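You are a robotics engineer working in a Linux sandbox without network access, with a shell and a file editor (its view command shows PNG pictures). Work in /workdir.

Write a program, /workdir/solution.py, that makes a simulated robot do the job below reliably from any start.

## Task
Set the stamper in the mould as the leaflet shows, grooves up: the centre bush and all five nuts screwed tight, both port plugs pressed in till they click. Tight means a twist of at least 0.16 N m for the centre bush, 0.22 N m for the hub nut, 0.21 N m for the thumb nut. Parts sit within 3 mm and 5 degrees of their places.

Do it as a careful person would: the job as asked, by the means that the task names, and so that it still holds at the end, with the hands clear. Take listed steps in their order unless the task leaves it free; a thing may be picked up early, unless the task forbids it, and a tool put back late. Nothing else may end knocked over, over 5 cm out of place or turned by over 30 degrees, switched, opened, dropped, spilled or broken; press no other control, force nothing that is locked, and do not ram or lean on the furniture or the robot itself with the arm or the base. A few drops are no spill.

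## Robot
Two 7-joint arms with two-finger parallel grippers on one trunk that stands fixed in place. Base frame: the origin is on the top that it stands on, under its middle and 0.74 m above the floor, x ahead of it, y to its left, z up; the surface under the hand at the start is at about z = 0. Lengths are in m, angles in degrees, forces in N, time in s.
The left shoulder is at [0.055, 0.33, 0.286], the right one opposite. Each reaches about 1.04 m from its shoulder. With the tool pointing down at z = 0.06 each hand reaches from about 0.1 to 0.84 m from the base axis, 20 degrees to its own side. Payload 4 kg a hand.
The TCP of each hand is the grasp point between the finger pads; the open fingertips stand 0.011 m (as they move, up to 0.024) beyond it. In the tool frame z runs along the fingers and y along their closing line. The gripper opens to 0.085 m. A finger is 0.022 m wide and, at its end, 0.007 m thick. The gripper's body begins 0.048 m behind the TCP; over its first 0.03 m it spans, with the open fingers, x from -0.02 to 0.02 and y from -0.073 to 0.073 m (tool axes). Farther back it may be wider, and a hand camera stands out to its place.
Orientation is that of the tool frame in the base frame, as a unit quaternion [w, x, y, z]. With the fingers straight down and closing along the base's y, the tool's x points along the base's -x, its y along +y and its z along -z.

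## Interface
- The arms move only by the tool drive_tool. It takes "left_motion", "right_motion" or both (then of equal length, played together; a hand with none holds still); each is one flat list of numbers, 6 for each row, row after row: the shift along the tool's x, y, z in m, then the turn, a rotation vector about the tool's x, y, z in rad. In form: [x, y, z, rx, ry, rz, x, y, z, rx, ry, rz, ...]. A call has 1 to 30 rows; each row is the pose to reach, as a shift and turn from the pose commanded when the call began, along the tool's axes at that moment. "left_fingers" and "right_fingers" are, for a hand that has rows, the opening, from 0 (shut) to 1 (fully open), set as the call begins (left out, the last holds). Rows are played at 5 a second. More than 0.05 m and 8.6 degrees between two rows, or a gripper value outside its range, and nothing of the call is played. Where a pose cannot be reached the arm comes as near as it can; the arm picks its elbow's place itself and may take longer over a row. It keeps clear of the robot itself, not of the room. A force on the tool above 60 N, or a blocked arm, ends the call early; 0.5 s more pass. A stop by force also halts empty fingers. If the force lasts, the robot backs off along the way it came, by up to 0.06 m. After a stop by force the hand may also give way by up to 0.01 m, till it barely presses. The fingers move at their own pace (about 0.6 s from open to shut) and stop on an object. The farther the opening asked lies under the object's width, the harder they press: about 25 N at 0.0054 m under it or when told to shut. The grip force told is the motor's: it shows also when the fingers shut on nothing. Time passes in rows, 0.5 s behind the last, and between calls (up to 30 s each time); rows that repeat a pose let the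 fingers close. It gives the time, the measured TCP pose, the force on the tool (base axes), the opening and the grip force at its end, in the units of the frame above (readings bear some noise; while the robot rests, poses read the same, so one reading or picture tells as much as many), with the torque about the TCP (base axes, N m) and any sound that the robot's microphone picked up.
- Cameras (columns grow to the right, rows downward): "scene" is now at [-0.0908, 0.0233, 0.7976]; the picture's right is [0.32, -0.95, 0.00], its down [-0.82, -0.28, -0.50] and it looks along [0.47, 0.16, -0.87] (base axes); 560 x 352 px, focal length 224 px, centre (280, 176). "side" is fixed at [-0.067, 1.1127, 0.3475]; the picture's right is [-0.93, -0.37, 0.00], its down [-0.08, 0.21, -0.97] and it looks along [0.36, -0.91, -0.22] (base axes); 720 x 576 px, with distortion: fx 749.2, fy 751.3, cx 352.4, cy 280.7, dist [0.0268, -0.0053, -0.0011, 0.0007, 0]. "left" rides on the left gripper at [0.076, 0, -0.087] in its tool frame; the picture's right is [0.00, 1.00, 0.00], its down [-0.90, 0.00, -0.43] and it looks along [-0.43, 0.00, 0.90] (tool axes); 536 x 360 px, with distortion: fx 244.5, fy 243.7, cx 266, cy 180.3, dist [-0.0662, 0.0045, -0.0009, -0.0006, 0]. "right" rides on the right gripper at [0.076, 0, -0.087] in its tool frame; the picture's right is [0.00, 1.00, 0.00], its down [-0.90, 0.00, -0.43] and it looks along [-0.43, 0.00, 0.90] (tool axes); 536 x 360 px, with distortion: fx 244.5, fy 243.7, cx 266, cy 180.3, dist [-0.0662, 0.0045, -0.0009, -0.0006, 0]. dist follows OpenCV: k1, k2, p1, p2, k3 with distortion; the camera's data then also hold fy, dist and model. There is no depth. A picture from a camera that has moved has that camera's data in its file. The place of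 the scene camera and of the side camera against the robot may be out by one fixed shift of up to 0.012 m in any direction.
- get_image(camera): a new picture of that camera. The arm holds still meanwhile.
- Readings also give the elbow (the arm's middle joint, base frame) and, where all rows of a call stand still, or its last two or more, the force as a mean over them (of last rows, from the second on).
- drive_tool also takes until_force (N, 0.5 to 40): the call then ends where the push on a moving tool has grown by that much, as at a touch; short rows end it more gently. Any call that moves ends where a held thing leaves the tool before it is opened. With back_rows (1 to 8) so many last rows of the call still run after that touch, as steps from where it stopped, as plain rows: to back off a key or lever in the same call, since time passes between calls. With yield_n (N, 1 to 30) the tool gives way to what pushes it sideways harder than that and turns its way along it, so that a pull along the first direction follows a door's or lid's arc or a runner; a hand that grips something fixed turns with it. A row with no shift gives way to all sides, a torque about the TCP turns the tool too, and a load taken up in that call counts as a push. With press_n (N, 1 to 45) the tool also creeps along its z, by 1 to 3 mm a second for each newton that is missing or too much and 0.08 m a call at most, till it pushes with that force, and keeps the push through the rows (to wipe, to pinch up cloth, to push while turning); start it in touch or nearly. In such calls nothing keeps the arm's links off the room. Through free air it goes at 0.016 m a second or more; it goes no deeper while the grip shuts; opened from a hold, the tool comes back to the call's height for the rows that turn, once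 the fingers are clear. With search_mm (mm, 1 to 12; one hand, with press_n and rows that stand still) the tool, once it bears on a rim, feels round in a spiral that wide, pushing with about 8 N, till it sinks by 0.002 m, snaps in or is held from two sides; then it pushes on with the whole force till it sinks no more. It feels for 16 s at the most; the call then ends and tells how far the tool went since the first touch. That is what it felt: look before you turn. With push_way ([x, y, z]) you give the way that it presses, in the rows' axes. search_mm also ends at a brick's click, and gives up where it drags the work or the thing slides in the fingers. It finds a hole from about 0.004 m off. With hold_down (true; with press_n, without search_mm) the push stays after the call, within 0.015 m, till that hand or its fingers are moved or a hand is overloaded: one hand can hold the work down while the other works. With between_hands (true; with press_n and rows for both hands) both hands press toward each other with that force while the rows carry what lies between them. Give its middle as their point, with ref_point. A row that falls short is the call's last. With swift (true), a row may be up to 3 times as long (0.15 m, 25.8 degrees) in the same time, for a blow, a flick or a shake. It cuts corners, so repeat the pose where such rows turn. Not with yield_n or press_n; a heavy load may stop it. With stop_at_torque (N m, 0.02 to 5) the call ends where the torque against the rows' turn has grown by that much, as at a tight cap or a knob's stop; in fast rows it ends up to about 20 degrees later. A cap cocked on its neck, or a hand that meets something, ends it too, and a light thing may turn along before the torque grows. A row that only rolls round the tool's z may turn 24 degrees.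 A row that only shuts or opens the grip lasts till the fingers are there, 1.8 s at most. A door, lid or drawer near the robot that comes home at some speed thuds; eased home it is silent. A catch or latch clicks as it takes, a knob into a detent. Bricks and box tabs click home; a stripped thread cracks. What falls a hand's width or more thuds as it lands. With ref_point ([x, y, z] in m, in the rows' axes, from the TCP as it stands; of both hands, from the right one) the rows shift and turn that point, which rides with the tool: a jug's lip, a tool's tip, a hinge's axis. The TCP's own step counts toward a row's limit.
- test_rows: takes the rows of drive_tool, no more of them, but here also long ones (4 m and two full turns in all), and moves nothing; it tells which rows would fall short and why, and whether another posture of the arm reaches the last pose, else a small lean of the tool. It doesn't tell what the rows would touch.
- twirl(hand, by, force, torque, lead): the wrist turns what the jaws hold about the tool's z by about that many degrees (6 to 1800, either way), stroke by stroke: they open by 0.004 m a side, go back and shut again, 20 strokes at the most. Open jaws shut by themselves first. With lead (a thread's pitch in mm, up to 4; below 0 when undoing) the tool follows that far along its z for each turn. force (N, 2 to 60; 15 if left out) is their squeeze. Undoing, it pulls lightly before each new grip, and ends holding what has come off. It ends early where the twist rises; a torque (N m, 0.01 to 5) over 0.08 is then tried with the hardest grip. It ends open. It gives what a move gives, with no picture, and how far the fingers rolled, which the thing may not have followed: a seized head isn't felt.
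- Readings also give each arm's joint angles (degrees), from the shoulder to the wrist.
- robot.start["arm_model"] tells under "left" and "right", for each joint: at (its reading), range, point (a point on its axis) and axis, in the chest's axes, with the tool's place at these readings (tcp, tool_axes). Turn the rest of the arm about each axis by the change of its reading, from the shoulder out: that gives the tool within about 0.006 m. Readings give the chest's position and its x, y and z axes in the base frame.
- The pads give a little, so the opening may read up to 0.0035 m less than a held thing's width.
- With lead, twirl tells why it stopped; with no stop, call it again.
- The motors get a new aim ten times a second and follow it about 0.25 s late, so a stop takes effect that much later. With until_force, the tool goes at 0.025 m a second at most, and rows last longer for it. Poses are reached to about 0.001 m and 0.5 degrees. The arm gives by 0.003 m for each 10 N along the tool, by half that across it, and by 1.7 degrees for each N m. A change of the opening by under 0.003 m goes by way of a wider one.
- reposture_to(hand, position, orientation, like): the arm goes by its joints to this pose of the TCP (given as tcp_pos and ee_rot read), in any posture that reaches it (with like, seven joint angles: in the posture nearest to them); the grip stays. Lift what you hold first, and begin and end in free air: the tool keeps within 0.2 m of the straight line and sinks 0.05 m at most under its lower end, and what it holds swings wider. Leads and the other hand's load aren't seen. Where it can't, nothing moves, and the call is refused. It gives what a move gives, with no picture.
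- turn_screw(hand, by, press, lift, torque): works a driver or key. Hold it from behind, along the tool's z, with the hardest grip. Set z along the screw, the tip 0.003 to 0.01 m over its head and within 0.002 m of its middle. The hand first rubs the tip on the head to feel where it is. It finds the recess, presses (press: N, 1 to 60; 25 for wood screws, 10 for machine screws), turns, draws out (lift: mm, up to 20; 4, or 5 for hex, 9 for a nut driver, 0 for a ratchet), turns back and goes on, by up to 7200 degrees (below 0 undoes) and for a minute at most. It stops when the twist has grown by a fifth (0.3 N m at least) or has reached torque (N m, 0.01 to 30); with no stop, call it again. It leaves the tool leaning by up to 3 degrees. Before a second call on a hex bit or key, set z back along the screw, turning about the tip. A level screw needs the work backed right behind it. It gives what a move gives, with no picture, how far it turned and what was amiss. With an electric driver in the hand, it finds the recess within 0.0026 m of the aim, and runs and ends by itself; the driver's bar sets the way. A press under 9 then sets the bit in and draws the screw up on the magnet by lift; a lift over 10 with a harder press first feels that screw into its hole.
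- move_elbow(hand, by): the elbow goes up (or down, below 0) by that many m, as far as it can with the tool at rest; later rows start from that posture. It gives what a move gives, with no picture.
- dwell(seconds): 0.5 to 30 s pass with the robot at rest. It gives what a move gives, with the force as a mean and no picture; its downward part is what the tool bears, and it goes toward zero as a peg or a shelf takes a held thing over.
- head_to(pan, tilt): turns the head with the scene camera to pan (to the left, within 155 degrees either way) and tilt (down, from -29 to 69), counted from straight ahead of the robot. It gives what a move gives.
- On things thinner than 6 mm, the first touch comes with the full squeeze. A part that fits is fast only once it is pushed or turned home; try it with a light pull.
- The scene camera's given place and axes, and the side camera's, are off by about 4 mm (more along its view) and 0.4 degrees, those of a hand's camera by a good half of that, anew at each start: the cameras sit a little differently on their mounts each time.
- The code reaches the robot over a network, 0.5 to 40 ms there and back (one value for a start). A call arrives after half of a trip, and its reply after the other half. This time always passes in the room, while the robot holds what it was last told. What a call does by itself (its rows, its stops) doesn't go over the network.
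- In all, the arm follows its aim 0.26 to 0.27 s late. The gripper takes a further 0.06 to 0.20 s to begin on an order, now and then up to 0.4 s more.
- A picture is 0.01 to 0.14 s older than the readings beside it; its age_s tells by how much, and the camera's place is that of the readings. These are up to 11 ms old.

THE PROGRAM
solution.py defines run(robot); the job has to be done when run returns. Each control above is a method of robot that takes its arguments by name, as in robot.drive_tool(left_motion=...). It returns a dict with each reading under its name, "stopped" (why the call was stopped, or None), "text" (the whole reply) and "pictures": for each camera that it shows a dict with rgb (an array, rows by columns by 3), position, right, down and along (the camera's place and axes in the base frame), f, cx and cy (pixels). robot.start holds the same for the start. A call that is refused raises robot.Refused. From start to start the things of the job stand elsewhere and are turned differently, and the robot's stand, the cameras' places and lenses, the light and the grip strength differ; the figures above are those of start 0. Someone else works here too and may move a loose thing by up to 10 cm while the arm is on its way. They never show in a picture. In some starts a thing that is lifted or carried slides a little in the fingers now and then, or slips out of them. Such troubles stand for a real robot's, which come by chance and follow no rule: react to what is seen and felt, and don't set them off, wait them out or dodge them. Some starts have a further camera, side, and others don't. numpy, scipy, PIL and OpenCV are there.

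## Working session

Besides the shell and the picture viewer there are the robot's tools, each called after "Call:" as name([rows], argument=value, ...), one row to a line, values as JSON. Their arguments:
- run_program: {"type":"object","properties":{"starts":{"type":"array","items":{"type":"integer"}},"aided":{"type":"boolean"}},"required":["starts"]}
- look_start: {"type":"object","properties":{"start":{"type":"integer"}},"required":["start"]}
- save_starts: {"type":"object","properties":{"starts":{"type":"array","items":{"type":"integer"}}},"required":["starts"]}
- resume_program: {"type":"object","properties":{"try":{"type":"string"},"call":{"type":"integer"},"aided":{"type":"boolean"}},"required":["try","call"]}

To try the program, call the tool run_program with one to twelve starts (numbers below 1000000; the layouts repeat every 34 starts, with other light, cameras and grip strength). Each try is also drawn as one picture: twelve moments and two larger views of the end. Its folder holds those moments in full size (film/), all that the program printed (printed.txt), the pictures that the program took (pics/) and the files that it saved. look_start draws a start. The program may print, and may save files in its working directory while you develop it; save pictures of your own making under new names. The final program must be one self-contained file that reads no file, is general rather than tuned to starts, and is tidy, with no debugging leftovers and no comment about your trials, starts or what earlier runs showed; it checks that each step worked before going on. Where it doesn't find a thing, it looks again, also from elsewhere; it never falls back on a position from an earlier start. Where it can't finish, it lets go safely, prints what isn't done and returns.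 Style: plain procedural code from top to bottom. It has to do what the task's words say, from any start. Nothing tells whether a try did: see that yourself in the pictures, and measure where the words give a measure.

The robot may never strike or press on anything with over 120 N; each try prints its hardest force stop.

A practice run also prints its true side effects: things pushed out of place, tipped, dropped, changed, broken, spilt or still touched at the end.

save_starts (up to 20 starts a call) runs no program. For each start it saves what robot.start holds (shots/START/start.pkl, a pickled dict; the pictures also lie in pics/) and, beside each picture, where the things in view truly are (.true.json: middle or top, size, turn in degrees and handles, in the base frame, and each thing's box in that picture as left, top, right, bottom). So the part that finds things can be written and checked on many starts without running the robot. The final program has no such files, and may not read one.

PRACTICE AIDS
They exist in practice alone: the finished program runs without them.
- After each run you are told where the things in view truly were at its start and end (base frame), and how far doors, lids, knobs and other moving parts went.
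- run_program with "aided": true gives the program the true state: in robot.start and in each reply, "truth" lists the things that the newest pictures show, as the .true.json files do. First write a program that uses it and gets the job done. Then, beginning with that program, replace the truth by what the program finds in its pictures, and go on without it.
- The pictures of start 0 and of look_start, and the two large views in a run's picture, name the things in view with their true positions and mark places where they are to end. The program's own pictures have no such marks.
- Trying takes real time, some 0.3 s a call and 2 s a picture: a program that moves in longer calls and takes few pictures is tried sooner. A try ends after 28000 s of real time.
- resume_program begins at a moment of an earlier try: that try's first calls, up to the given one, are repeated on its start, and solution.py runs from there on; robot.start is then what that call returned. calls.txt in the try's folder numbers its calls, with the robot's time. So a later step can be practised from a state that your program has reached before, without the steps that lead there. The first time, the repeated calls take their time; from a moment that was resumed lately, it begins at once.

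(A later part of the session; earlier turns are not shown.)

```bash
cd /workdir; cat src/5_handling.py
```

```text
# ---------------------------------------------------------------------------------------------
# Choosing how to take a part
# ---------------------------------------------------------------------------------------------

def like_poses(kind, pose, every_spin=False):
    """The same pose of a part, spun about its axis in the ways that leave it looking the same."""
    if kind == 'ring':
        return pose @ turn('z', np.arange(0, 360, 90))
    bearing = angle_of(pose[1, 2], pose[0, 2])
    spins = np.arange(0, 360, 10) - bearing
    if is_lying(kind, pose):
        spins = np.arange(0, 360, 10 if every_spin else 180)
    return shift(*pose[:3, 3]) @ turn('z', bearing) @ turn('y', tilt_of(pose)) @ turn('z', spins)


def flank(kind, from_foot=False):
    """The span between the pads on a part's flanks, and the heights between which they may lie."""
    spec = PARTS[kind].get('butt', PARTS[kind]) if from_foot else PARTS[kind]
    return np.multiply([spec['width'], *spec['zone']], MM)


def side_grip(kind, lean, lying):
    """The tool's pose in the part's frame, a pad on either flank and the fingers at this angle to its axis.

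    Where the part lies on the bench before or after, the pads reach no deeper than its flank.
    """
    span, low, high = flank(kind, abs(lean) > 90)
    frame = np.eye(4)
    if abs(lean) > 90:
        frame, lean = end_for_end(kind), wrap(lean + 180)
        low, high = max(0.003, height_of(kind) - high), height_of(kind) - low
    along, across = cos(lean) + 1e-6, abs(sin(lean)) + 1e-6
    depth = 0.012
    if lying:
        depth = min(depth, (span / 2 - 0.0015 - PAD_HALF_WIDTH * along) / across)
    below = min(depth / along, PAD_HALF_WIDTH / across)
    above = min((PAD_LENGTH - depth) / along, PAD_HALF_WIDTH / across)
    z = max((low + high + below - above) / 2, low + depth * along + PAD_HALF_WIDTH * across)
    return frame @ shift(z=z) @ attitude(0, lean) @ shift(z=depth - fingertip(span))


def pad_contact(kind, grip, span):
    """What length of the part's axis lies well between the pads."""
    heights = np.arange(*flank(kind, grip[2, 2] > 0.01)[1:], 0.00025)
    x, _, z = placed(inverse(grip), np.outer(heights, [0, 0, 1])).T
    return 0.00025 * ((abs(x) < PAD_HALF_WIDTH - 0.0005) & (z < fingertip(span) - 0.0005)).sum()


def grips_for(part, goal, cramped):
    """The grips to choose from, best first: (cost, the tool's pose in the part's frame, the span between the pads).

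    For a cramped place there are also grips off the pads' middle, by the two ends, and farther along a rod.
    """
    kind, span = part['kind'], flank(part['kind'])[0]
    lying, inverted = is_lying(kind, part['pose']), tilt_of(part['pose']) > 90
    if kind == 'ring':
        # Across the band and a lug the pads have the leverage to hold the ring level.
        lug = turn('z', 45) @ shift(x=PARTS[kind]['bore'] * MM + span / 2)
        grips = [(abs(lean) / 4, lug @ turn('z', side) @ side_grip(kind, lean, False), span)
                 for side in (90, -90) for lean in (0, 10, -10, 20, -20)]
    elif lying or is_lying(kind, goal):
        grips = [(0, side_grip(kind, side * lean, True), flank(kind, lean > 90)[0])
                 for side in (1, -1) for lean in range(20, 161, 10 if cramped else 5)]
    else:
        grips = [(abs(lean) / 8, side_grip(kind, lean + 180 * inverted, False), flank(kind, inverted)[0])
                 for lean in range(-48, 49, 8) if abs(lean) < 30 or kind != 'stamper']
    if cramped and lying and height_of(kind) < FULL_GAP - 0.006:
        across = shift(z=height_of(kind) / 2) @ turn('y', 90) @ turn('z', [90, -90])
        reach = shift(z=min(span / 2 - 0.0015, 0.012) - fingertip(height_of(kind)))
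        grips += [(1, grip, height_of(kind)) for grip in across @ reach]
    if cramped:
        grips = [(cost + abs(x) / 4 + abs(y) + z / 3, grip @ shift(x * MM, y * MM, -z * MM), span)
                 for cost, grip, span in grips for x in (0, 5, -5, 9, -9) for z in (0, 2.5, 5)
                 # Coming down on a round flank, a finger nudges the part aside.
                 for y in ((0, 4.5, -4.5) if lying and span != height_of(kind) else (0,))]
    contacts = [pad_contact(kind, grip, span) for _, grip, span in grips]
    slides = (0, 14, 27) if cramped and lying and kind in RODS else (0,)
    grips = [(cost + 0.015 / contact + slide / 20, shift(z=-slide * MM) @ grip, span) for slide in slides
             for (cost, grip, span), contact in zip(grips, contacts) if contact > min(0.004, span / 3)]
    return sorted(grips, key=lambda grip: grip[0])


def obstacles(part, exact=False):
    """Reliefs for a hand that works at the part: the one to stay out of, and two that it had better."""
    maps = relief([0 if exact else 0.002, 0.006, 0.012], part)
    return [maps[0] - 0.003 * exact] + maps[1:]


def takes(part, goal, cramped):
    """Ways to take the part, bound for such a goal, grip by grip: (costs, hand, picks, grip, finger gaps)."""
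    kind, maps = part['kind'], obstacles(part)
    starts = like_poses(kind, part['pose'], cramped)
    if kind in TWO_WAY and is_lying(kind, part['pose']):
        starts = np.concatenate([starts, starts @ end_for_end(kind)])
    for cost, grip, span in grips_for(part, goal, cramped):
        gaps, picks = (span, span + (0.006 if cramped else 0.011)), starts @ grip
        picks = picks[tilt_of(picks) > 85]
        picks = picks[headroom(maps[0], picks, hand_points(gaps)[::5]) > 0]
        for hand in HANDS if len(picks) else ():
            costs = cost + strain(hand, picks, gaps, maps) + effort(hand, picks) + 1.5 * state[hand]['parked']
            if costs.min() < 40:
                yield costs[costs < 40], hand, picks[costs < 40], grip, gaps


def varied(options):
    """The best of the options, in such an order that like ones do not follow each other."""
    costs, hands, picks, places = [np.array([option[i] for option in options]) for i in range(4)]
    chosen = []
    for _ in range(min(20, len(options))):
        best = np.argmin(costs)
        chosen.append(options[best])
        alike = 1.2 * (angle_between(picks, picks[best]) < 20) + 0.6 * (angle_between(places, places[best]) < 20)
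        costs += (hands == hands[best]) * (0.2 + alike)
        costs[best] = np.inf
    return chosen


def plans(part, goals, cramped=False):
    """Ways to bring the part to one of the goals: (cost, hand, legs). Notes each one's grip as it is given.

    The best come first; after a miss, others.
    """
    maps, ways, options = obstacles(part), itertools.islice(takes(part, goals[0], cramped), 500), []
    for costs, hand, picks, grip, gaps in sorted(ways, key=lambda way: way[0].min()):
        places = goals @ grip
        place_costs = strain(hand, places, gaps, maps)
        for cost, pick in zip(costs, picks):
            totals = cost + place_costs + effort(hand, places, pick)
            options += [(totals[i], hand, pick, places[i], grip, gaps)
                        for i in np.argsort(totals)[:12:3] if totals[i] < 50]
        if len(options) > 1500:
            break
    options, skipped = varied(options), 2 * misses(part)
    for cost, hand, pick, place, grip, gaps in options[skipped:] + options[:skipped]:
        part.update({'pose': pick @ inverse(grip), 'in hand': inverse(grip), 'gaps': gaps})
        for carry in routes(hand, above(pick, 0.03), above(place, 0.05), gaps[:1], part)[:1]:
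            yield cost, hand, ([pick], carry, [place])


def misses(part):
    """How often a hand has gone for the part in vain where it is now."""
    return int(sum(length(middle_of(part) - spot) < 0.008 for spot in part['missed at']))


def reach_for(part, goals, cramped):
    """Brings a hand over the part, ready to take it to one of the goals. Gives the hand, or None."""
    for _, hand, legs in plans(part, goals, cramped):
        pick = legs[0][0]
        if travel(hand, above(pick, top_of(part) + 0.05 - pick[2, 3]), part['gaps'][1], legs):
            return hand
    return None


def free_spots(part, near):
    """Spots of the mat with room for the part and in easy reach of both hands, the handiest first."""
    room = radius_of(part['kind']) + height_of(part['kind']) / 2 + 0.03
    spots = spots_near(state['mould']['pose'][:3, 3], 0.7, 0.02, 0.08)
    spots = spots[(height_at(relief([room], part)[0], spots) == 0) & (spots[:, 0] > room + 0.11)]
    spans = np.array([length(spots[:, :2] - state[hand]['shoulder'][:2]) for hand in HANDS])
    cost, chosen = abs(spans - 0.45).max(0) + 0.3 * length(spots - near), []
    for _ in range(min(6, len(spots))):
        chosen.append(spots[np.argmin(cost)])
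        cost += length(spots - chosen[-1]) < 0.12
    return chosen


def all_spins(kind, poses):
    return np.concatenate([like_poses(kind, pose) for pose in poses])


def stopovers(part, goals):
    """Sets of resting poses for the part on free spots, the most promising first.

    These are the ones from which it is easily brought to the goals, those from which it can be at all, then any.
    """
    kind, tilt, spots = part['kind'], tilt_of(part['pose']), free_spots(part, middle_of(part))
    upright, inverted, *lying = resting_poses(kind)
    better = [upright] if tilt < 135 and PARTS[kind]['profile'][0][0] > 8 else lying[::2]
    interim = [lying[::2]] if is_lying(kind, part['pose']) else [better, [inverted]] if tilt > 90 else [better]
    stops = [(spot, np.array([next(plans(dict(part, pose=rest), goals), [np.inf])[0]
                              for rest in shift(*spot) @ better])) for spot in spots]
    stops.sort(key=lambda stop: max(5, stop[1].min()))
    for leeway, (spot, costs) in itertools.product((2, 50), stops):
        if np.isfinite(costs.min()):
            yield all_spins(kind, (shift(*spot) @ better)[costs < costs.min() + leeway])
    for rests, (spot, _) in itertools.product(interim, stops):
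        if length((spot - middle_of(part))[:2]) > 0.05:
            yield all_spins(kind, shift(*spot) @ rests)


# ---------------------------------------------------------------------------------------------
# Taking, carrying and putting
# ---------------------------------------------------------------------------------------------

def measure_grip(hand, slide, tip):
    """Sees how the part lies in the fingers now: it may have slid (mm) between the pads and tipped about their line.

    A pillar, being long and heavy, may have slid or swung much farther.
    """
    part, view = state[hand]['load'], snap(hand)
    spread = (slide, 0.5, slide, 4, tip, 1) if part['kind'] == 'ring' else (1.2, 0, slide, 0, tip, 0)
    model, pads, guess = model_of(part), view['tool'] @ shift(z=0.012), view['tool'] @ part['in hand']
    pose, score = match([view], model, guess, spread, pads)
    if part['kind'] == 'pillar' and tilt_of(guess) < 20:
        slid = above(guess, -np.arange(0.01, droop_of('pillar'), 0.008))
        (low, low_score), *_ = best_first(match([view], model, low, (1.2, 0, 2.5, 0, tip, 0), pads) for low in slid)
        if low_score > score + 0.15:
            pose, score = low, low_score
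    if part['kind'] == 'pillar' and tip > 10 and score <= FAIR_MATCH:
        swung = pads @ turn('y', [-70, -50, -30, 30, 50, 70]) @ inverse(pads) @ guess
        pose, score = best_first(match([view], model, guess, (3, 0, 3, 0, 9, 0), pads) for guess in swung)[0]
    if score > FAIR_MATCH:
        part['in hand'] = inverse(view['tool']) @ pose


def held_pose(hand):
    tool = state[hand]['pose'].copy()
    tool[:3, 3] = position_of(hand)
    return tool @ state[hand]['load']['in hand']


def set_down(hand):
    """Lowers the hand till what it holds touches whatever is below."""
    rise(hand, -position_of(hand)[2], until_force=5)


def let_go(hand):
    """Opens the fingers and rises clear. A part that had slipped from them is somewhere below."""
    part = state[hand]['load']
    pose, was_held = held_pose(hand), holds(hand)
    part.update({'pose': pose if was_held else None, 'last seen': pose[:3, 3], 'sure': False})
    state[hand]['load'] = None
    set_fingers(hand, part['gaps'][1])
    rise(hand, max(0.02, top_of(dict(part, pose=pose)) + 0.05 - position_of(hand)[2]))


def sight_below(hand, part):
    """The part's pose as it shows from right over it, or None if it is not where it was."""
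    kind, view = part['kind'], snap(hand)
    if kind == 'pin' and part['tray']:
        tray, score = match([view], model_of(part['tray']), part['tray']['pose'], (2, 2, 0, 0, 0, 1))
        pose = shift(*(tray @ part['slot'] - part['pose'])[:3, 3]) @ part['pose']
    else:
        swivel = 2 * (kind == 'ring' or is_lying(kind, part['pose']))
        pose, score = match([view], model_of(part), part['pose'], (3, 3, 0, 0, 0, swivel))
    if score > GOOD_MATCH and length(pose[:3, 3] - part['pose'][:3, 3]) < 0.008:
        return pose
    # Found here again after a miss, it is merely hard to see from above.
    return part['pose'] if misses(part) else None


def pick_up(hand, part):
    """From right over it: sees that the part is still there, grips it and lifts it. Gives whether it is held."""
    kind, pose = part['kind'], sight_below(hand, part)
    part['missed at'].append(middle_of(part))
    part['sure'] = False
    if pose is None:
        return False
    pick = pose @ inverse(part['in hand'])
    thin = kind == 'pin' and abs(tilt_of(pose) - 90) < 10  # for this the fingertips feel for the bench
    touched = lower(hand, above(pick, -0.004 * thin), until_force=4 if thin else 8)
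    if touched and position_of(hand)[2] > pick[2, 3] + 0.003:
        rise(hand, 0.05)
        return False
    if touched:
        rise(hand, position_of(hand)[2] + 0.0007 - state[hand]['pose'][2, 3])
    x, _, z = placed(inverse(pick), position_of(hand))[0]
    y = 0 if kind == 'ring' else middle_of(dict(part, pose=part['in hand']))[1]
    part['in hand'] = shift(-x, -y, -z) @ part['in hand']
    state[hand]['load'] = part
    set_fingers(hand, 0)
    if holds(hand) and not rise(hand, 0.03, until_force=20) and holds(hand):
        if kind != 'pin' or is_lying(kind, pose):
            measure_grip(hand, 0.7, 2)
        if held_pose(hand)[2, 3] > pose[2, 3] + 0.015:
            part.update({'pose': None, 'tray': None, 'missed at': [], 'not at': []})
            return True
        set_down(hand)  # it has slid too far down to be carried
    let_go(hand)
    part['pose'] = pose
    return False


def carry_over(hand, goals, height, tip):
    """Holds the part squarely that high over one of the goals. Gives the tool's pose for the goal, or None.

    tip tells how far the part may have tipped in the fingers; with 0 it is not looked at.
    """
    part = state[hand]['load']
    for _ in range(4):
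        _, place = go_to_best([hand], goals @ inverse(part['in hand']), 0, part['gaps'], obstacles(part, exact=True),
                              height + 0.1 * radius_of(part['kind']))
        if place is None or not tip:
            return place
        goal = place @ part['in hand']
        measure_grip(hand, 2, tip)
        righted = goal @ inverse(part['in hand'])
        if angle_between(righted, place) < 4:
            return righted
    return None


def measure_over_mat(hand):
    """Sees how the part lies in the fingers with the plain mat behind it."""
    part = state[hand]['load']
    for spot in free_spots(part, position_of(hand)):
        spun = turn('z', np.arange(0, 360, 20)) @ shift(*-held_pose(hand)[:3, 3]) @ held_pose(hand)
        if not holds(hand) or carry_over(hand, shift(*spot[:2], 0.03) @ spun, 0.02, 14) is not None:
            return


def socketed(hand):
    """Whether the held part resists a small step sideways, as it does in a hole."""
    start = state[hand]['pose'].copy()
    stop = glide(hand, start @ shift(y=0.005), 0.0007, until_force=4)
    glide(hand, start, 0.002)
    return bool(stop)


def put(hand, goals, depth):
    """Sets the held part down at one of the goals, that far below a rim, and lets go. Gives whether it went in."""
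    part = state[hand]['load']
    for attempt in range(5):
        # The pin mirrors the mould and hardly shows against it.
        look = attempt % 2 == 0 and part['kind'] != 'pin'
        if attempt and not look:
            measure_over_mat(hand)
        place = carry_over(hand, goals, depth + droop_of(part['kind']) + 0.003, 6 * look)
        if place is None:
            break
        if lower(hand, above(place, depth + 0.005), until_force=10):
            continue
        stop = lower(hand, above(place, -0.003), 0.003, until_force=6)
        if stop and holds(hand) and depth and held_pose(hand)[2, 3] - goals[0, 2, 3] > min(0.004, 0.4 * depth):
            stop = drive(hand, [state[hand]['pose']] * 2, press_n=10, search_mm=3 + attempt, push_way=downward(hand))
        short = held_pose(hand)[2, 3] - goals[0, 2, 3]
        if not holds(hand):
            break
        down = short < max(0.6 * depth, 0.003 * ('sank' in str(stop)), 0.008 * (not depth))
        # A pillar may swing in the fingers by its weight, so far that it comes down beside its hole without a touch.
        if down and (part['kind'] != 'pillar' or not depth or socketed(hand)):
            let_go(hand)
            return True
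        rise(hand, max(0.005, 0.012 + depth - short), until_force=20)
    # What has slipped out right over its place may have dropped in.
    return not holds(hand) and length((held_pose(hand) - goals[0])[:2, 3]) < 0.004


def set_aside(hand, goals):
    """Lays a part that will not go in on a free spot, to be gripped afresh; failing that, on what is below."""
    part = state[hand]['load']
    upright = [like_poses(part['kind'], shift(*spot)) for spot in free_spots(part, position_of(hand))]
    for rests in itertools.chain(stopovers(dict(part, pose=held_pose(hand)), goals), upright):
        if not holds(hand) or put(hand, rests, 0):
            break
    if holds(hand):
        set_down(hand)


def ways_out(part):
    """The first strokes of the ways that bring a part to more room, best first: (shift, what of it is rolled)."""
    kind, pose = part['kind'], part['pose']
    floor, body = scenery(part)[1], placed(pose, innards(kind))
    spans, bearings = np.meshgrid(np.arange(0.002, 0.12, 0.004), np.arange(0, 360, 15))
    runs = shift(spans * cos(bearings), spans * sin(bearings))
    snags = headroom(floor, runs, body) < min(0, headroom(floor, np.eye(4), body)) - 0.002
    ends, across = placed(runs, body), unit(np.cross(pose[:3, 2], [0, 0, 1])) * is_lying(kind, pose)
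    ground = np.median(height_at(floor, ends), -1, keepdims=True)
    crowding = sum((height_at(heights, ends) - ground).clip(0, 0.02).mean(-1)
                   for heights in relief([0.004, 0.008, 0.012, 0.016, 0.024, 0.04], part))
    rolls = runs[..., :3, 3] @ across
    cost = np.where(np.maximum.accumulate(snags, 1) | (spans < 0.008), np.inf, crowding)
    cost += 0.1 * spans + 0.1 * abs(rolls) + 0.3 * abs(runs[..., :3, 3] @ pose[:3, 2])
    for best in sorted(enumerate(cost.argmin(1)), key=lambda best: cost[best]):
        shares = [1 / max(1, spans[best] / 0.05, abs(rolls[best]) / most) for most in (0.0145, 0.008, 0.005)]
        for share in np.unique(shares)[::-1] if np.isfinite(cost[best]) else ():
            yield share * runs[best][:3, 3], share * rolls[best] * across


def drag(part):
    """Draws a small part toward more room, with the shut fingertips pressed on its top. Gives whether a hand could."""
    kind, pose, maps = part['kind'], part['pose'], obstacles(part)
    if kind in WIDE or any(length(seat[:3, 3] - pose[:3, 3]) < 0.004 for seat in seats_of(kind)):
        return False
    widest = [z * MM for radius, z in PARTS[kind]['profile'] if radius * MM == radius_of(kind)]
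    tops = placed(pose, np.outer(np.linspace(min(widest), max(widest), 5), [0, 0, 1]))
    tops[:, 2] = tops[:, 2] + radius_of(kind) if is_lying(kind, pose) else top_of(part)
    which, azimuth, lean, roll, aside = grid(range(5), range(0, 360, 15), range(-24, 25, 12), (0, 12, -12),
                                             (0, 7, -7, 10, -10))
    presses = shift(*tops[which].T) @ attitude(azimuth, lean, roll) @ shift(aside * MM, 0, -fingertip(0))
    cost = (which - 2) ** 2 + (abs(lean) + abs(roll)) / 6 + abs(aside) / 4
    ways, skipped = list(ways_out(part)), 4 * misses(part)
    for run, rolled in ways[skipped:] + ways[:skipped]:
        # What rolls goes half as far as the fingertips, and has to stay under them.
        stroke = shift(*run + rolled)
        x, y, _ = placed(inverse(stroke @ presses), (tops[which] + run)[:, None])[:, 0].T
        able = (abs(x) < np.maximum(8.5, abs(aside) + 0.5) * MM) & (abs(y) < 0.006)
        end_costs = [strain(hand, stroke @ presses[able], [0], maps) for hand in HANDS]
        hand, start = go_to_best(HANDS, presses[able], cost[able] + end_costs, [0], maps, 0.03)
        if hand:
            if lower(hand, above(start, -0.004), 0.004, until_force=3):
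                drive(hand, [state[hand]['pose']] * 3, press_n=6, push_way=downward(hand))
                glide(hand, stroke @ state[hand]['pose'], 0.003, until_force=15)
            rise(hand, 0.04)
            return True
    return False


def uncover(part):
    """Takes the stamper or the ring to a free spot if it overhangs the part. Gives whether it was tried."""
    for cover in state['things']:
        if (cover['kind'] in WIDE and part['kind'] not in WIDE and not cover['done']
                and cover['pose'] is not None and length((middle_of(cover) - middle_of(part))[:2]) < 0.14):
            spots = free_spots(cover, cover['pose'][:3, 3])
            if spots and (cover['sure'] or seek(cover)):
                move(cover, all_spins(cover['kind'], shift(*np.transpose(spots))), 0)
                if cover['pose'] is None:
                    seek(cover)
                return True
    return False


def move(part, goals, depth):
    """One go at bringing a part to a goal, or else nearer to it. Gives the hand that has let it go there, or None."""
    part['sure'], spot, patient = False, middle_of(part), misses(part) < 7
    if misses(part) in (3, 6) and (uncover(part) or drag(part)):
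        part['missed at'].append(spot)
        return None
    for cramped in (False, True) if patient else ():
        if not any(any(takes(part, rest, cramped)) for rest in resting_poses(part['kind'])[[0, -1]]):
            continue
        for targets in itertools.chain([goals], stopovers(part, goals)):
            hand = reach_for(part, targets, cramped)
            if hand is None:
                continue
            arrived = pick_up(hand, part) and put(hand, targets, depth if targets is goals else 0)
            if holds(hand):
                set_aside(hand, goals)
            if state[hand]['load']:
                let_go(hand)
            return hand if arrived and targets is goals else None
    part['missed at' if patient and (drag(part) or uncover(part)) else 'not at'].append(spot)
    return None


# ---------------------------------------------------------------------------------------------
# Screwing and pressing
# ---------------------------------------------------------------------------------------------

def come_over(part, tips, gap, over):
    """Brings a hand upright over a part. Gives it, and its pose with the fingertips at the point `tips`."""
    poses = shift(*tips) @ attitude(np.arange(0, 360, 15)) @ shift(z=-fingertip(gap))
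    twists = np.array([to_polar(hand, poses)[:, 3] for hand in HANDS])
    gaps = (gap, gap + 0.011) if gap else (0,)
    hand, pose = go_to_best(HANDS, poses, abs(twists) / 40, gaps, relief([0.002], part), over)
    if hand is None:
        raise RuntimeError(f'no hand can get over the {part["kind"]}')
    return hand, pose


def screw_tight(part, home):
    """Turns a part down its thread till it takes a twist well over the one asked. Gives whether it does."""
    spec = PARTS[part['kind']]
    lead, twist = spec['thread']
    tips = placed(home, [0, 0, (spec['zone'][0] + (6 if part['kind'] == 'bush' else 3.5)) * MM])[0]
    hand, pose = come_over(part, tips, spec['width'] * MM, 0.035)
    stop = lower(hand, pose, until_force=8)
    for _ in range(7):
        if stop:
            break
        reply = state['robot'].twirl(hand=hand, by=900, force=15, torque=round(1.6 * twist, 3), lead=lead)
        state['readings'], stop = reply, reply['stopped']
        take_over_pose(hand, 0.001)
        set_fingers(hand, (spec['width'] + 11) * MM)
        glide(hand, shift(*pose[:3, 3]) @ attitude(yaw_of(state[hand]['pose'])), 0.002)
    rise(hand, 0.04)
    unwind(hand)
    return 'rose to the torque' in str(stop)


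def press_home(part, home, force):
    """Presses on a part's top with the shut fingertips. Gives whether it is then as low as it should be."""
    top = placed(home, [-PARTS[part['kind']]['bore'] * MM, 0, height_of(part['kind'])])[0]
    hand, pose = come_over(part, top, 0, 0.03)
    set_fingers(hand, 0)
    lower(hand, above(pose, 0.016))
    touched = lower(hand, above(pose, -0.006), 0.002, until_force=4)
    if touched:
        drive(hand, [state[hand]['pose']] * 8, press_n=force)
    height = position_of(hand)[2] - pose[2, 3]
    rise(hand, 0.04)
    return bool(touched) and abs(height) < 0.002
```

```bash
cd /workdir; cat src/6_job.py; cat dev/h_base.py; cat dev/x2.py; cat dev/x3.py
```

```text
# ---------------------------------------------------------------------------------------------
# The job
# ---------------------------------------------------------------------------------------------

def wake_up(robot):
    state.clear()
    state.update(robot=robot, readings=robot.start, things=[], clicks=0)
    state['mould'] = add_thing('mould')
    for hand in HANDS:
        shoulder = np.array(robot.start['arm_model'][hand]['point'][0]) * [1, 1, 0] + robot.start['chest position']
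        state[hand] = {'shoulder': shoulder, 'camera error': np.eye(4), 'load': None, 'parked': False}
        take_over_pose(hand, 0.001)
        state[hand]['bias'] = reading(hand, 'tcp_pos') - state[hand]['pose'][:3, 3]
    for hand in sorted(HANDS, key=lambda hand: -SIDE[hand] * state[hand]['pose'][1, 3]):
        park(hand)


def is_at(part, seat, play):
    """Whether the part is known to stand in the seat, or up to `play` higher."""
    if not part['sure']:
        return False
    off = inverse(seat) @ part['pose']
    x, y, z = middle_of(dict(part, pose=off)) - [0, 0, height_of(part['kind']) / 2]
    turned = part['kind'] == 'ring' and abs((yaw_of(off) + 45) % 90 - 45) > 2
    lean = 1.5 if part['kind'] in WIDE else 8
    return np.hypot(x, y) < 0.003 and -0.003 < z < play + 0.0025 and tilt_of(off) < lean and not turned


def glance(hand, part, seat):
    """Sees from where the hand is whether the part stands about in the seat."""
    pose, score = match([snap(hand)], model_of(part), seat, (1, 1, 3, 1.5, 1.5, 0.5))
    part.update(pose=pose, sure=score > GOOD_MATCH)


def install(part, place):
    """Does one step of the leaflet, from wherever the part is and wherever it may get to."""
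    kind = part['kind']
    rim, rest, home = state['mould']['pose'] @ shift(*np.multiply(place, MM), np.multiply(PARTS[kind]['levels'], MM))
    play, clicks = rest[2, 3] - home[2, 3], state['clicks']
    for _ in range(30):
        if not (part['sure'] and part['pose'] is not None or seek(part)):
            raise RuntimeError(f'the {kind} is nowhere within sight and reach')
        if not is_at(part, home, play):
            hand = move(part, like_poses(kind, rest), rim[2, 3] - rest[2, 3])
            if hand is None:
                continue
            if kind != 'pin':
                glance(hand, part, rest)
                part['sure'] = is_at(part, home, play)
                if not part['sure']:
                    continue
        part.update(pose=rest, sure=False)
        if 'thread' in PARTS[kind] and not (screw_tight(part, home) and press_home(part, home, 4)):
            continue
        if kind == 'pin' and not press_home(part, home, 4):
            continue
        if 'plug' in kind and not (press_home(part, home, 25) and state['clicks'] > clicks):
            continue
        part.update(pose=home, done=True)
        return
    raise RuntimeError(f'the {kind} does not go home')


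def next_part(kind):
    """One of the parts of that kind that are not yet in the mould."""
    return next(part for part in state['things'] if part['kind'] == kind and not part['done'])


def withdraw(hand):
    """Sets down whatever the hand still holds, and takes the arm clear of the bench."""
    if holds(hand):
        set_down(hand)
    if state[hand]['load']:
        let_go(hand)
    if not state[hand]['parked']:
        park(hand)


def run(robot):
    to_do = list(STEPS)
    try:
        wake_up(robot)
        survey(find_mould())
        while to_do:
            kind, place = to_do[0]
            install(next_part(kind), place)
            to_do.pop(0)
    except Exception as trouble:
        print(f'Stopped: {trouble}.')
    for hand in HANDS:
        try:
            withdraw(hand)
        except (RuntimeError, robot.Refused) as trouble:
            print(f'The {hand} hand stays where it is: {trouble}.')
    print('Not done: ' + ', '.join(kind for kind, _ in to_do) + '.' if to_do else 'The stamper is set.')

# ---- dev harness ----
import time, pickle, traceback
np.set_printoptions(precision=1,suppress=True,linewidth=200)
LOG=open('log.txt','w'); RD=open('rd.txt','w'); T0=time.time(); DEV={'n':0,'truth':None,'t':{}}
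def log(*a): print('%4d %4d'%(state.get('readings',{}).get('clock',0),time.time()-T0),*a,file=LOG,flush=True)
def short(s):
    for a,b in (("the force on the tool changed by as much as was asked; the commanded pose now lies on the row's line, as far along as the tool got",'TOUCH'),('; the commanded pose is now the measured one',' =M'),('it sank and bears again, or is held from two sides','SANK'),('hand out of reach, approached as far as the arm can','OOR'),('tool went since the first touch','went'),('the twist at the wrist rose to the torque asked for','TORQUE')): s=s.replace(a,b)
    return s
def extra(r): return short(' | '.join(l for l in r['text'].split('\n') if l and not l.startswith(('left_','right_','chest','head pan','clock','left joints','right joints','stops so','truth'))))
class Spy:
    def __init__(s,r): s._r=r; s.start=r.start; s.Refused=r.Refused; DEV['truth']=r.start.get('truth')
    def __getattr__(s,n):
        def f(**k):
            t=time.time()
            if t-T0>DEV.get('limit',400): raise TimeoutError('dev limit')
            try: r=getattr(s._r,n)(**k)
            except s.Refused as e: log('REFUSED',n,e); raise
            DEV['n']+=1; d=DEV['t'].setdefault(n,[0,0]); d[0]+=1; d[1]+=time.time()-t
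            if 'left_joint angles' in r:
                h=k.get('hand') or ('left' if 'left_motion' in k else 'right')
                print(DEV['n'],'%.1f'%r['clock'],n[:6],h[0],'<'.join(f.name for f in traceback.extract_stack()[-2:-6:-1] if f.name not in('g','drive')),'p',np.round(np.array(r[h+'_tcp_pos'])*1000,1).tolist(),'F',r[h+'_wrist_force'],'M',r[h+'_moment'],'gap %.1f'%(r[h+'_finger_gap']*1000),'J',[round(x) for x in r[h+'_joint angles']],short(str(r['stopped'] or ''))[:40],file=RD,flush=True)
            if n=='get_image': DEV['truth']=r.get('truth')
            elif n=='test_rows':
                if any('fall short' in x for x in r): log('   test:',[str(v)[:130] for x,v in r.items() if 'fall short' in x])
            elif extra(r): log('   ! #%d'%DEV['n'],extra(r)[:330])
            return r
        return f
def brief(h): return f"p={position_of(h)*1000} F={reading(h,'wrist_force')} M={np.round(reading(h,'moment')*100)} gap={reading(h,'finger_gap')*1000:.1f} g={reading(h,'grip_force')}"
def pstr(P): return 'None' if P is None else f"{P[:3,3]*1000} tilt {tilt_of(P):.1f} yaw {yaw_of(P):.1f}"
NAMES={'bush':'centre bush','stamper':'nickel stamper','hub nut':'hub nut','pin':'centre pin','sleeve':'spacer sleeve','ring':'clamp ring','thumb nut':'thumb nut','pillar':'guide pillar','red plug':'red port plug','blue plug':'blue port plug'}
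def true_near(kind,p):
    T=[t for t in DEV['truth'] or [] if t['name']==NAMES.get(kind)]
    return min(T,key=lambda t:length(np.array(t['centre'])-p)) if T else None
def tstr(kind,p):
    t=true_near(kind,p); return 'no truth' if t is None else f"T={np.array(t['centre'])*1000} yaw {t['yaw']} tilt {t['tilt']}"
_snap=snap
def snap(hand):
    v=_snap(hand); p={k:x for k,x in v['picture'].items() if k!='rgb'}
    pickle.dump(dict(hand=hand,picture=p,png=cv2.imencode('.png',v['picture']['rgb'][...,::-1])[1],err=state[hand]['camera error'],gap=float(reading(hand,'finger_gap')),truth=DEV['truth'],tag=DEV.get('tag'),things=[dict(t) for t in state['things']],load=state[hand]['load'],by=[f.name for f in traceback.extract_stack()[-6:-1]]),open('v%04d.pkl'%DEV['n'],'wb'))
    return v
# full job with logging
def terr(k,P):
    if P is None: return 'None'
    if k not in NAMES: return pstr(P)
    c=middle_of(dict(kind=k,pose=P)); t=true_near(k,c)
    return f"c={c*1000} tilt {tilt_of(P):.0f}"+('' if t is None else f"/{t['tilt']} err={(c-t['centre'])*1000}")
import sys
_match=match
def match(views,model,pose,spread,frame=None):
    P,sc=_match(views,model,pose,spread,frame); by=sys._getframe(1).f_code.co_name
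    by=by.replace('sight_below','pick_up')
    if by in('pick_up','measure_grip','glance','examine'):
        o=''
        if by=='measure_grip':
            a,b=inverse(frame)@pose,inverse(frame)@P; o=f"d={(middle_of(dict(kind=model[0],pose=b))-middle_of(dict(kind=model[0],pose=a)))*1000} {angle_between(a,b):.1f}deg"
        log(f"  {by} #{DEV['n']} {sc:.2f}",terr(model[0],P),o)
    return P,sc
def spy(name,before=None,after=None):
    f=globals()[name]
    def g(*a,**k):
        if before: log(name,before(*a,**k))
        r=f(*a,**k)
        if after and (r or name!='reach_for'): log(' '+name,'->',after(r,*a,**k))
        return r
    globals()[name]=g
spy('find_mould',None,lambda r:pstr(state['mould']['pose']))
spy('scan',None,lambda r,s,d,v:f'{len(v)} views')
spy('sweep_part',None,lambda r,v,p,c,rad:f"{p['kind']} #{DEV['n']} "+(terr(p['kind'],r[0][0])+' '+' '.join('%.2f/%.0f/%.0f'%(f,tilt_of(P),length(P[:2,3]-r[0][0][:2,3])*1000) for P,f in r[:5]) if r else 'nothing'))
spy('find_trays',None,lambda r,v:[pstr(t['pose']) for t in state['things'] if t['kind'] in TRAY_SLOTS])
spy('examine',None,lambda r,p,g:f"{r} {terr(p['kind'],p['pose'])}")
spy('seek',lambda p:p['kind'],lambda r,p:r)
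spy('reach_for',None,lambda r,p,g,c:f"{r} {to_polar(r,state[r]['pose'])[1:]} cramped={c} span={p['gaps'][0]*1000:.0f} to {g[0,:3,3]*1000}" if r else None)
spy('pick_up',None,lambda r,h,p:f"{r} {brief(h)}")
spy('let_go',lambda h:f"foot={held_pose(h)[2,3]*1000:.1f} {brief(h)}")
spy('drag',lambda p:terr(p['kind'],p['pose']),lambda r,*a:r)
spy('uncover',None,lambda r,*a:r)
spy('put',None,lambda r,*a:r)
spy('screw_tight',None,lambda r,*a:r)
spy('press_home',None,lambda r,*a:f"{r} clicks {state['clicks']}")
_rise=rise
def rise(hand,by,**k):
    if sys._getframe(1).f_code.co_name in('put','press_home','drag'): log('  before rise',brief(hand))
    return _rise(hand,by,**k)
_install=install
def install(part,place):
    if part['kind'] not in DEV.get('only',PARTS): return
    DEV['tag']=part['kind']; log('=====',part['kind'],place)
    PARTS['thumb nut'].update(thread=(1.25,.21),levels=(83,79,71))
    if DEV.get('quick') and part['kind']=='thumb nut' and not (place==STUDS[1] and state['mould']['pose'][1,3]<-.25): PARTS['thumb nut'].pop('thread',None); PARTS['thumb nut']['levels']=(83,79,79)
    try: _install(part,place)
    except RuntimeError as e:
        log('FAILED',e); part['done']=True
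        if 'arm cannot' in str(e) or part['kind'] in ('bush','stamper','hub nut','sleeve','ring'): raise
        if any(state[h]['load'] for h in HANDS): raise

_drive=drive; RNG=np.random.default_rng()
def drive(hand,poses,gap=None,**o):
    L=state[hand]['load']
    if L and sys._getframe(1).f_code.co_name=='travel' and len(poses)>5:
        L['tried']=L.get('tried',0)+1
        if RNG.random()<DEV.get('drop',{}).get(L['kind'],0)+1-L['tried']:
            k=RNG.integers(2,len(poses)-1); s=_drive(hand,poses[:k])
            if s: return s
            L['dropped']=1; log('DROP',L['kind'],held_pose(hand)[:3,3]*1000); _drive(hand,poses[k:k+3],L['gaps'][0]+(.03 if L['kind']=='ring' else .008)); rise(hand,.06); set_fingers(hand,0)
            return 'the held thing left the tool'
    return _drive(hand,poses,gap,**o)
_move=move
def move(part,goals,depth):
    if part.pop('dropped',0) and RNG.random()<DEV.get('drag',0) and drag(part): part['sure']=False; return None
    return _move(part,goals,depth)
_come_over=come_over
def come_over(part,tips,gap,over):
    global HANDS
    if DEV.get('force') and part['kind']=='thumb nut' and length(tips[:2]-[.278,-.352])<.02: HANDS=DEV.setdefault('forced',(HANDS[RNG.integers(2)],))
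    try: r=_come_over(part,tips,gap,over); log('  over',r[0],reading(r[0],'joint angles')); return r
    finally: HANDS=('left','right')
exp=run
def run(robot):
    try: exp(Spy(robot))
    except Exception: log(traceback.format_exc())
    log({k:(v[0],round(v[1])) for k,v in DEV['t'].items()})
spy('socketed',lambda h:brief(h),lambda r,h:f"{r} {brief(h)}")
_pick_up=pick_up
def pick_up(hand,part):
    r=_pick_up(hand,part)
    if r and not part.get('faked') and RNG.random()<DEV.get('fake',0):
        a=RNG.choice([-45,-38,38,45,25]); part['faked']=1; log('FAKE TIP',a); part['in hand']=shift(z=.012)@turn('y',a)@shift(z=-.012)@part['in hand']
    return r
__install=_install
def _install(part,place):
    k=part['kind']; M=state['mould']['pose'][:3,3]
    if RNG.random()<DEV.get('wall',{}).get(k,0):
        y=RNG.choice([RNG.uniform(-.55,-.42),RNG.uniform(.35,.55)]); part['faked']=1
        G=all_spins(k,shift(M[0]+.33,M[1]+y)@turn('z',np.array([90,-90])+RNG.normal(0,10))@resting_poses(k)[2])
        for _ in range(3):
            if not (part['sure'] and part['pose'] is not None or seek(part)): break
            h=move(part,G,0)
            if h:
                P=shift(M[0]+.295,M[1]+y,.009)@attitude([90,-90])@shift(z=-fingertip(0))
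                h,p=go_to_best(HANDS,P,0,[0],relief([0],part),.04)
                if h: set_fingers(h,0); lower(h,p); glide(h,shift(x=.035)@p,.018); rise(h,.05); state['robot'].dwell(seconds=3)
                part.update({'last seen':part['pose'][:3,3],'pose':None,'sure':False}); log('DROP WALL',k); break
    __install(part,place)
```

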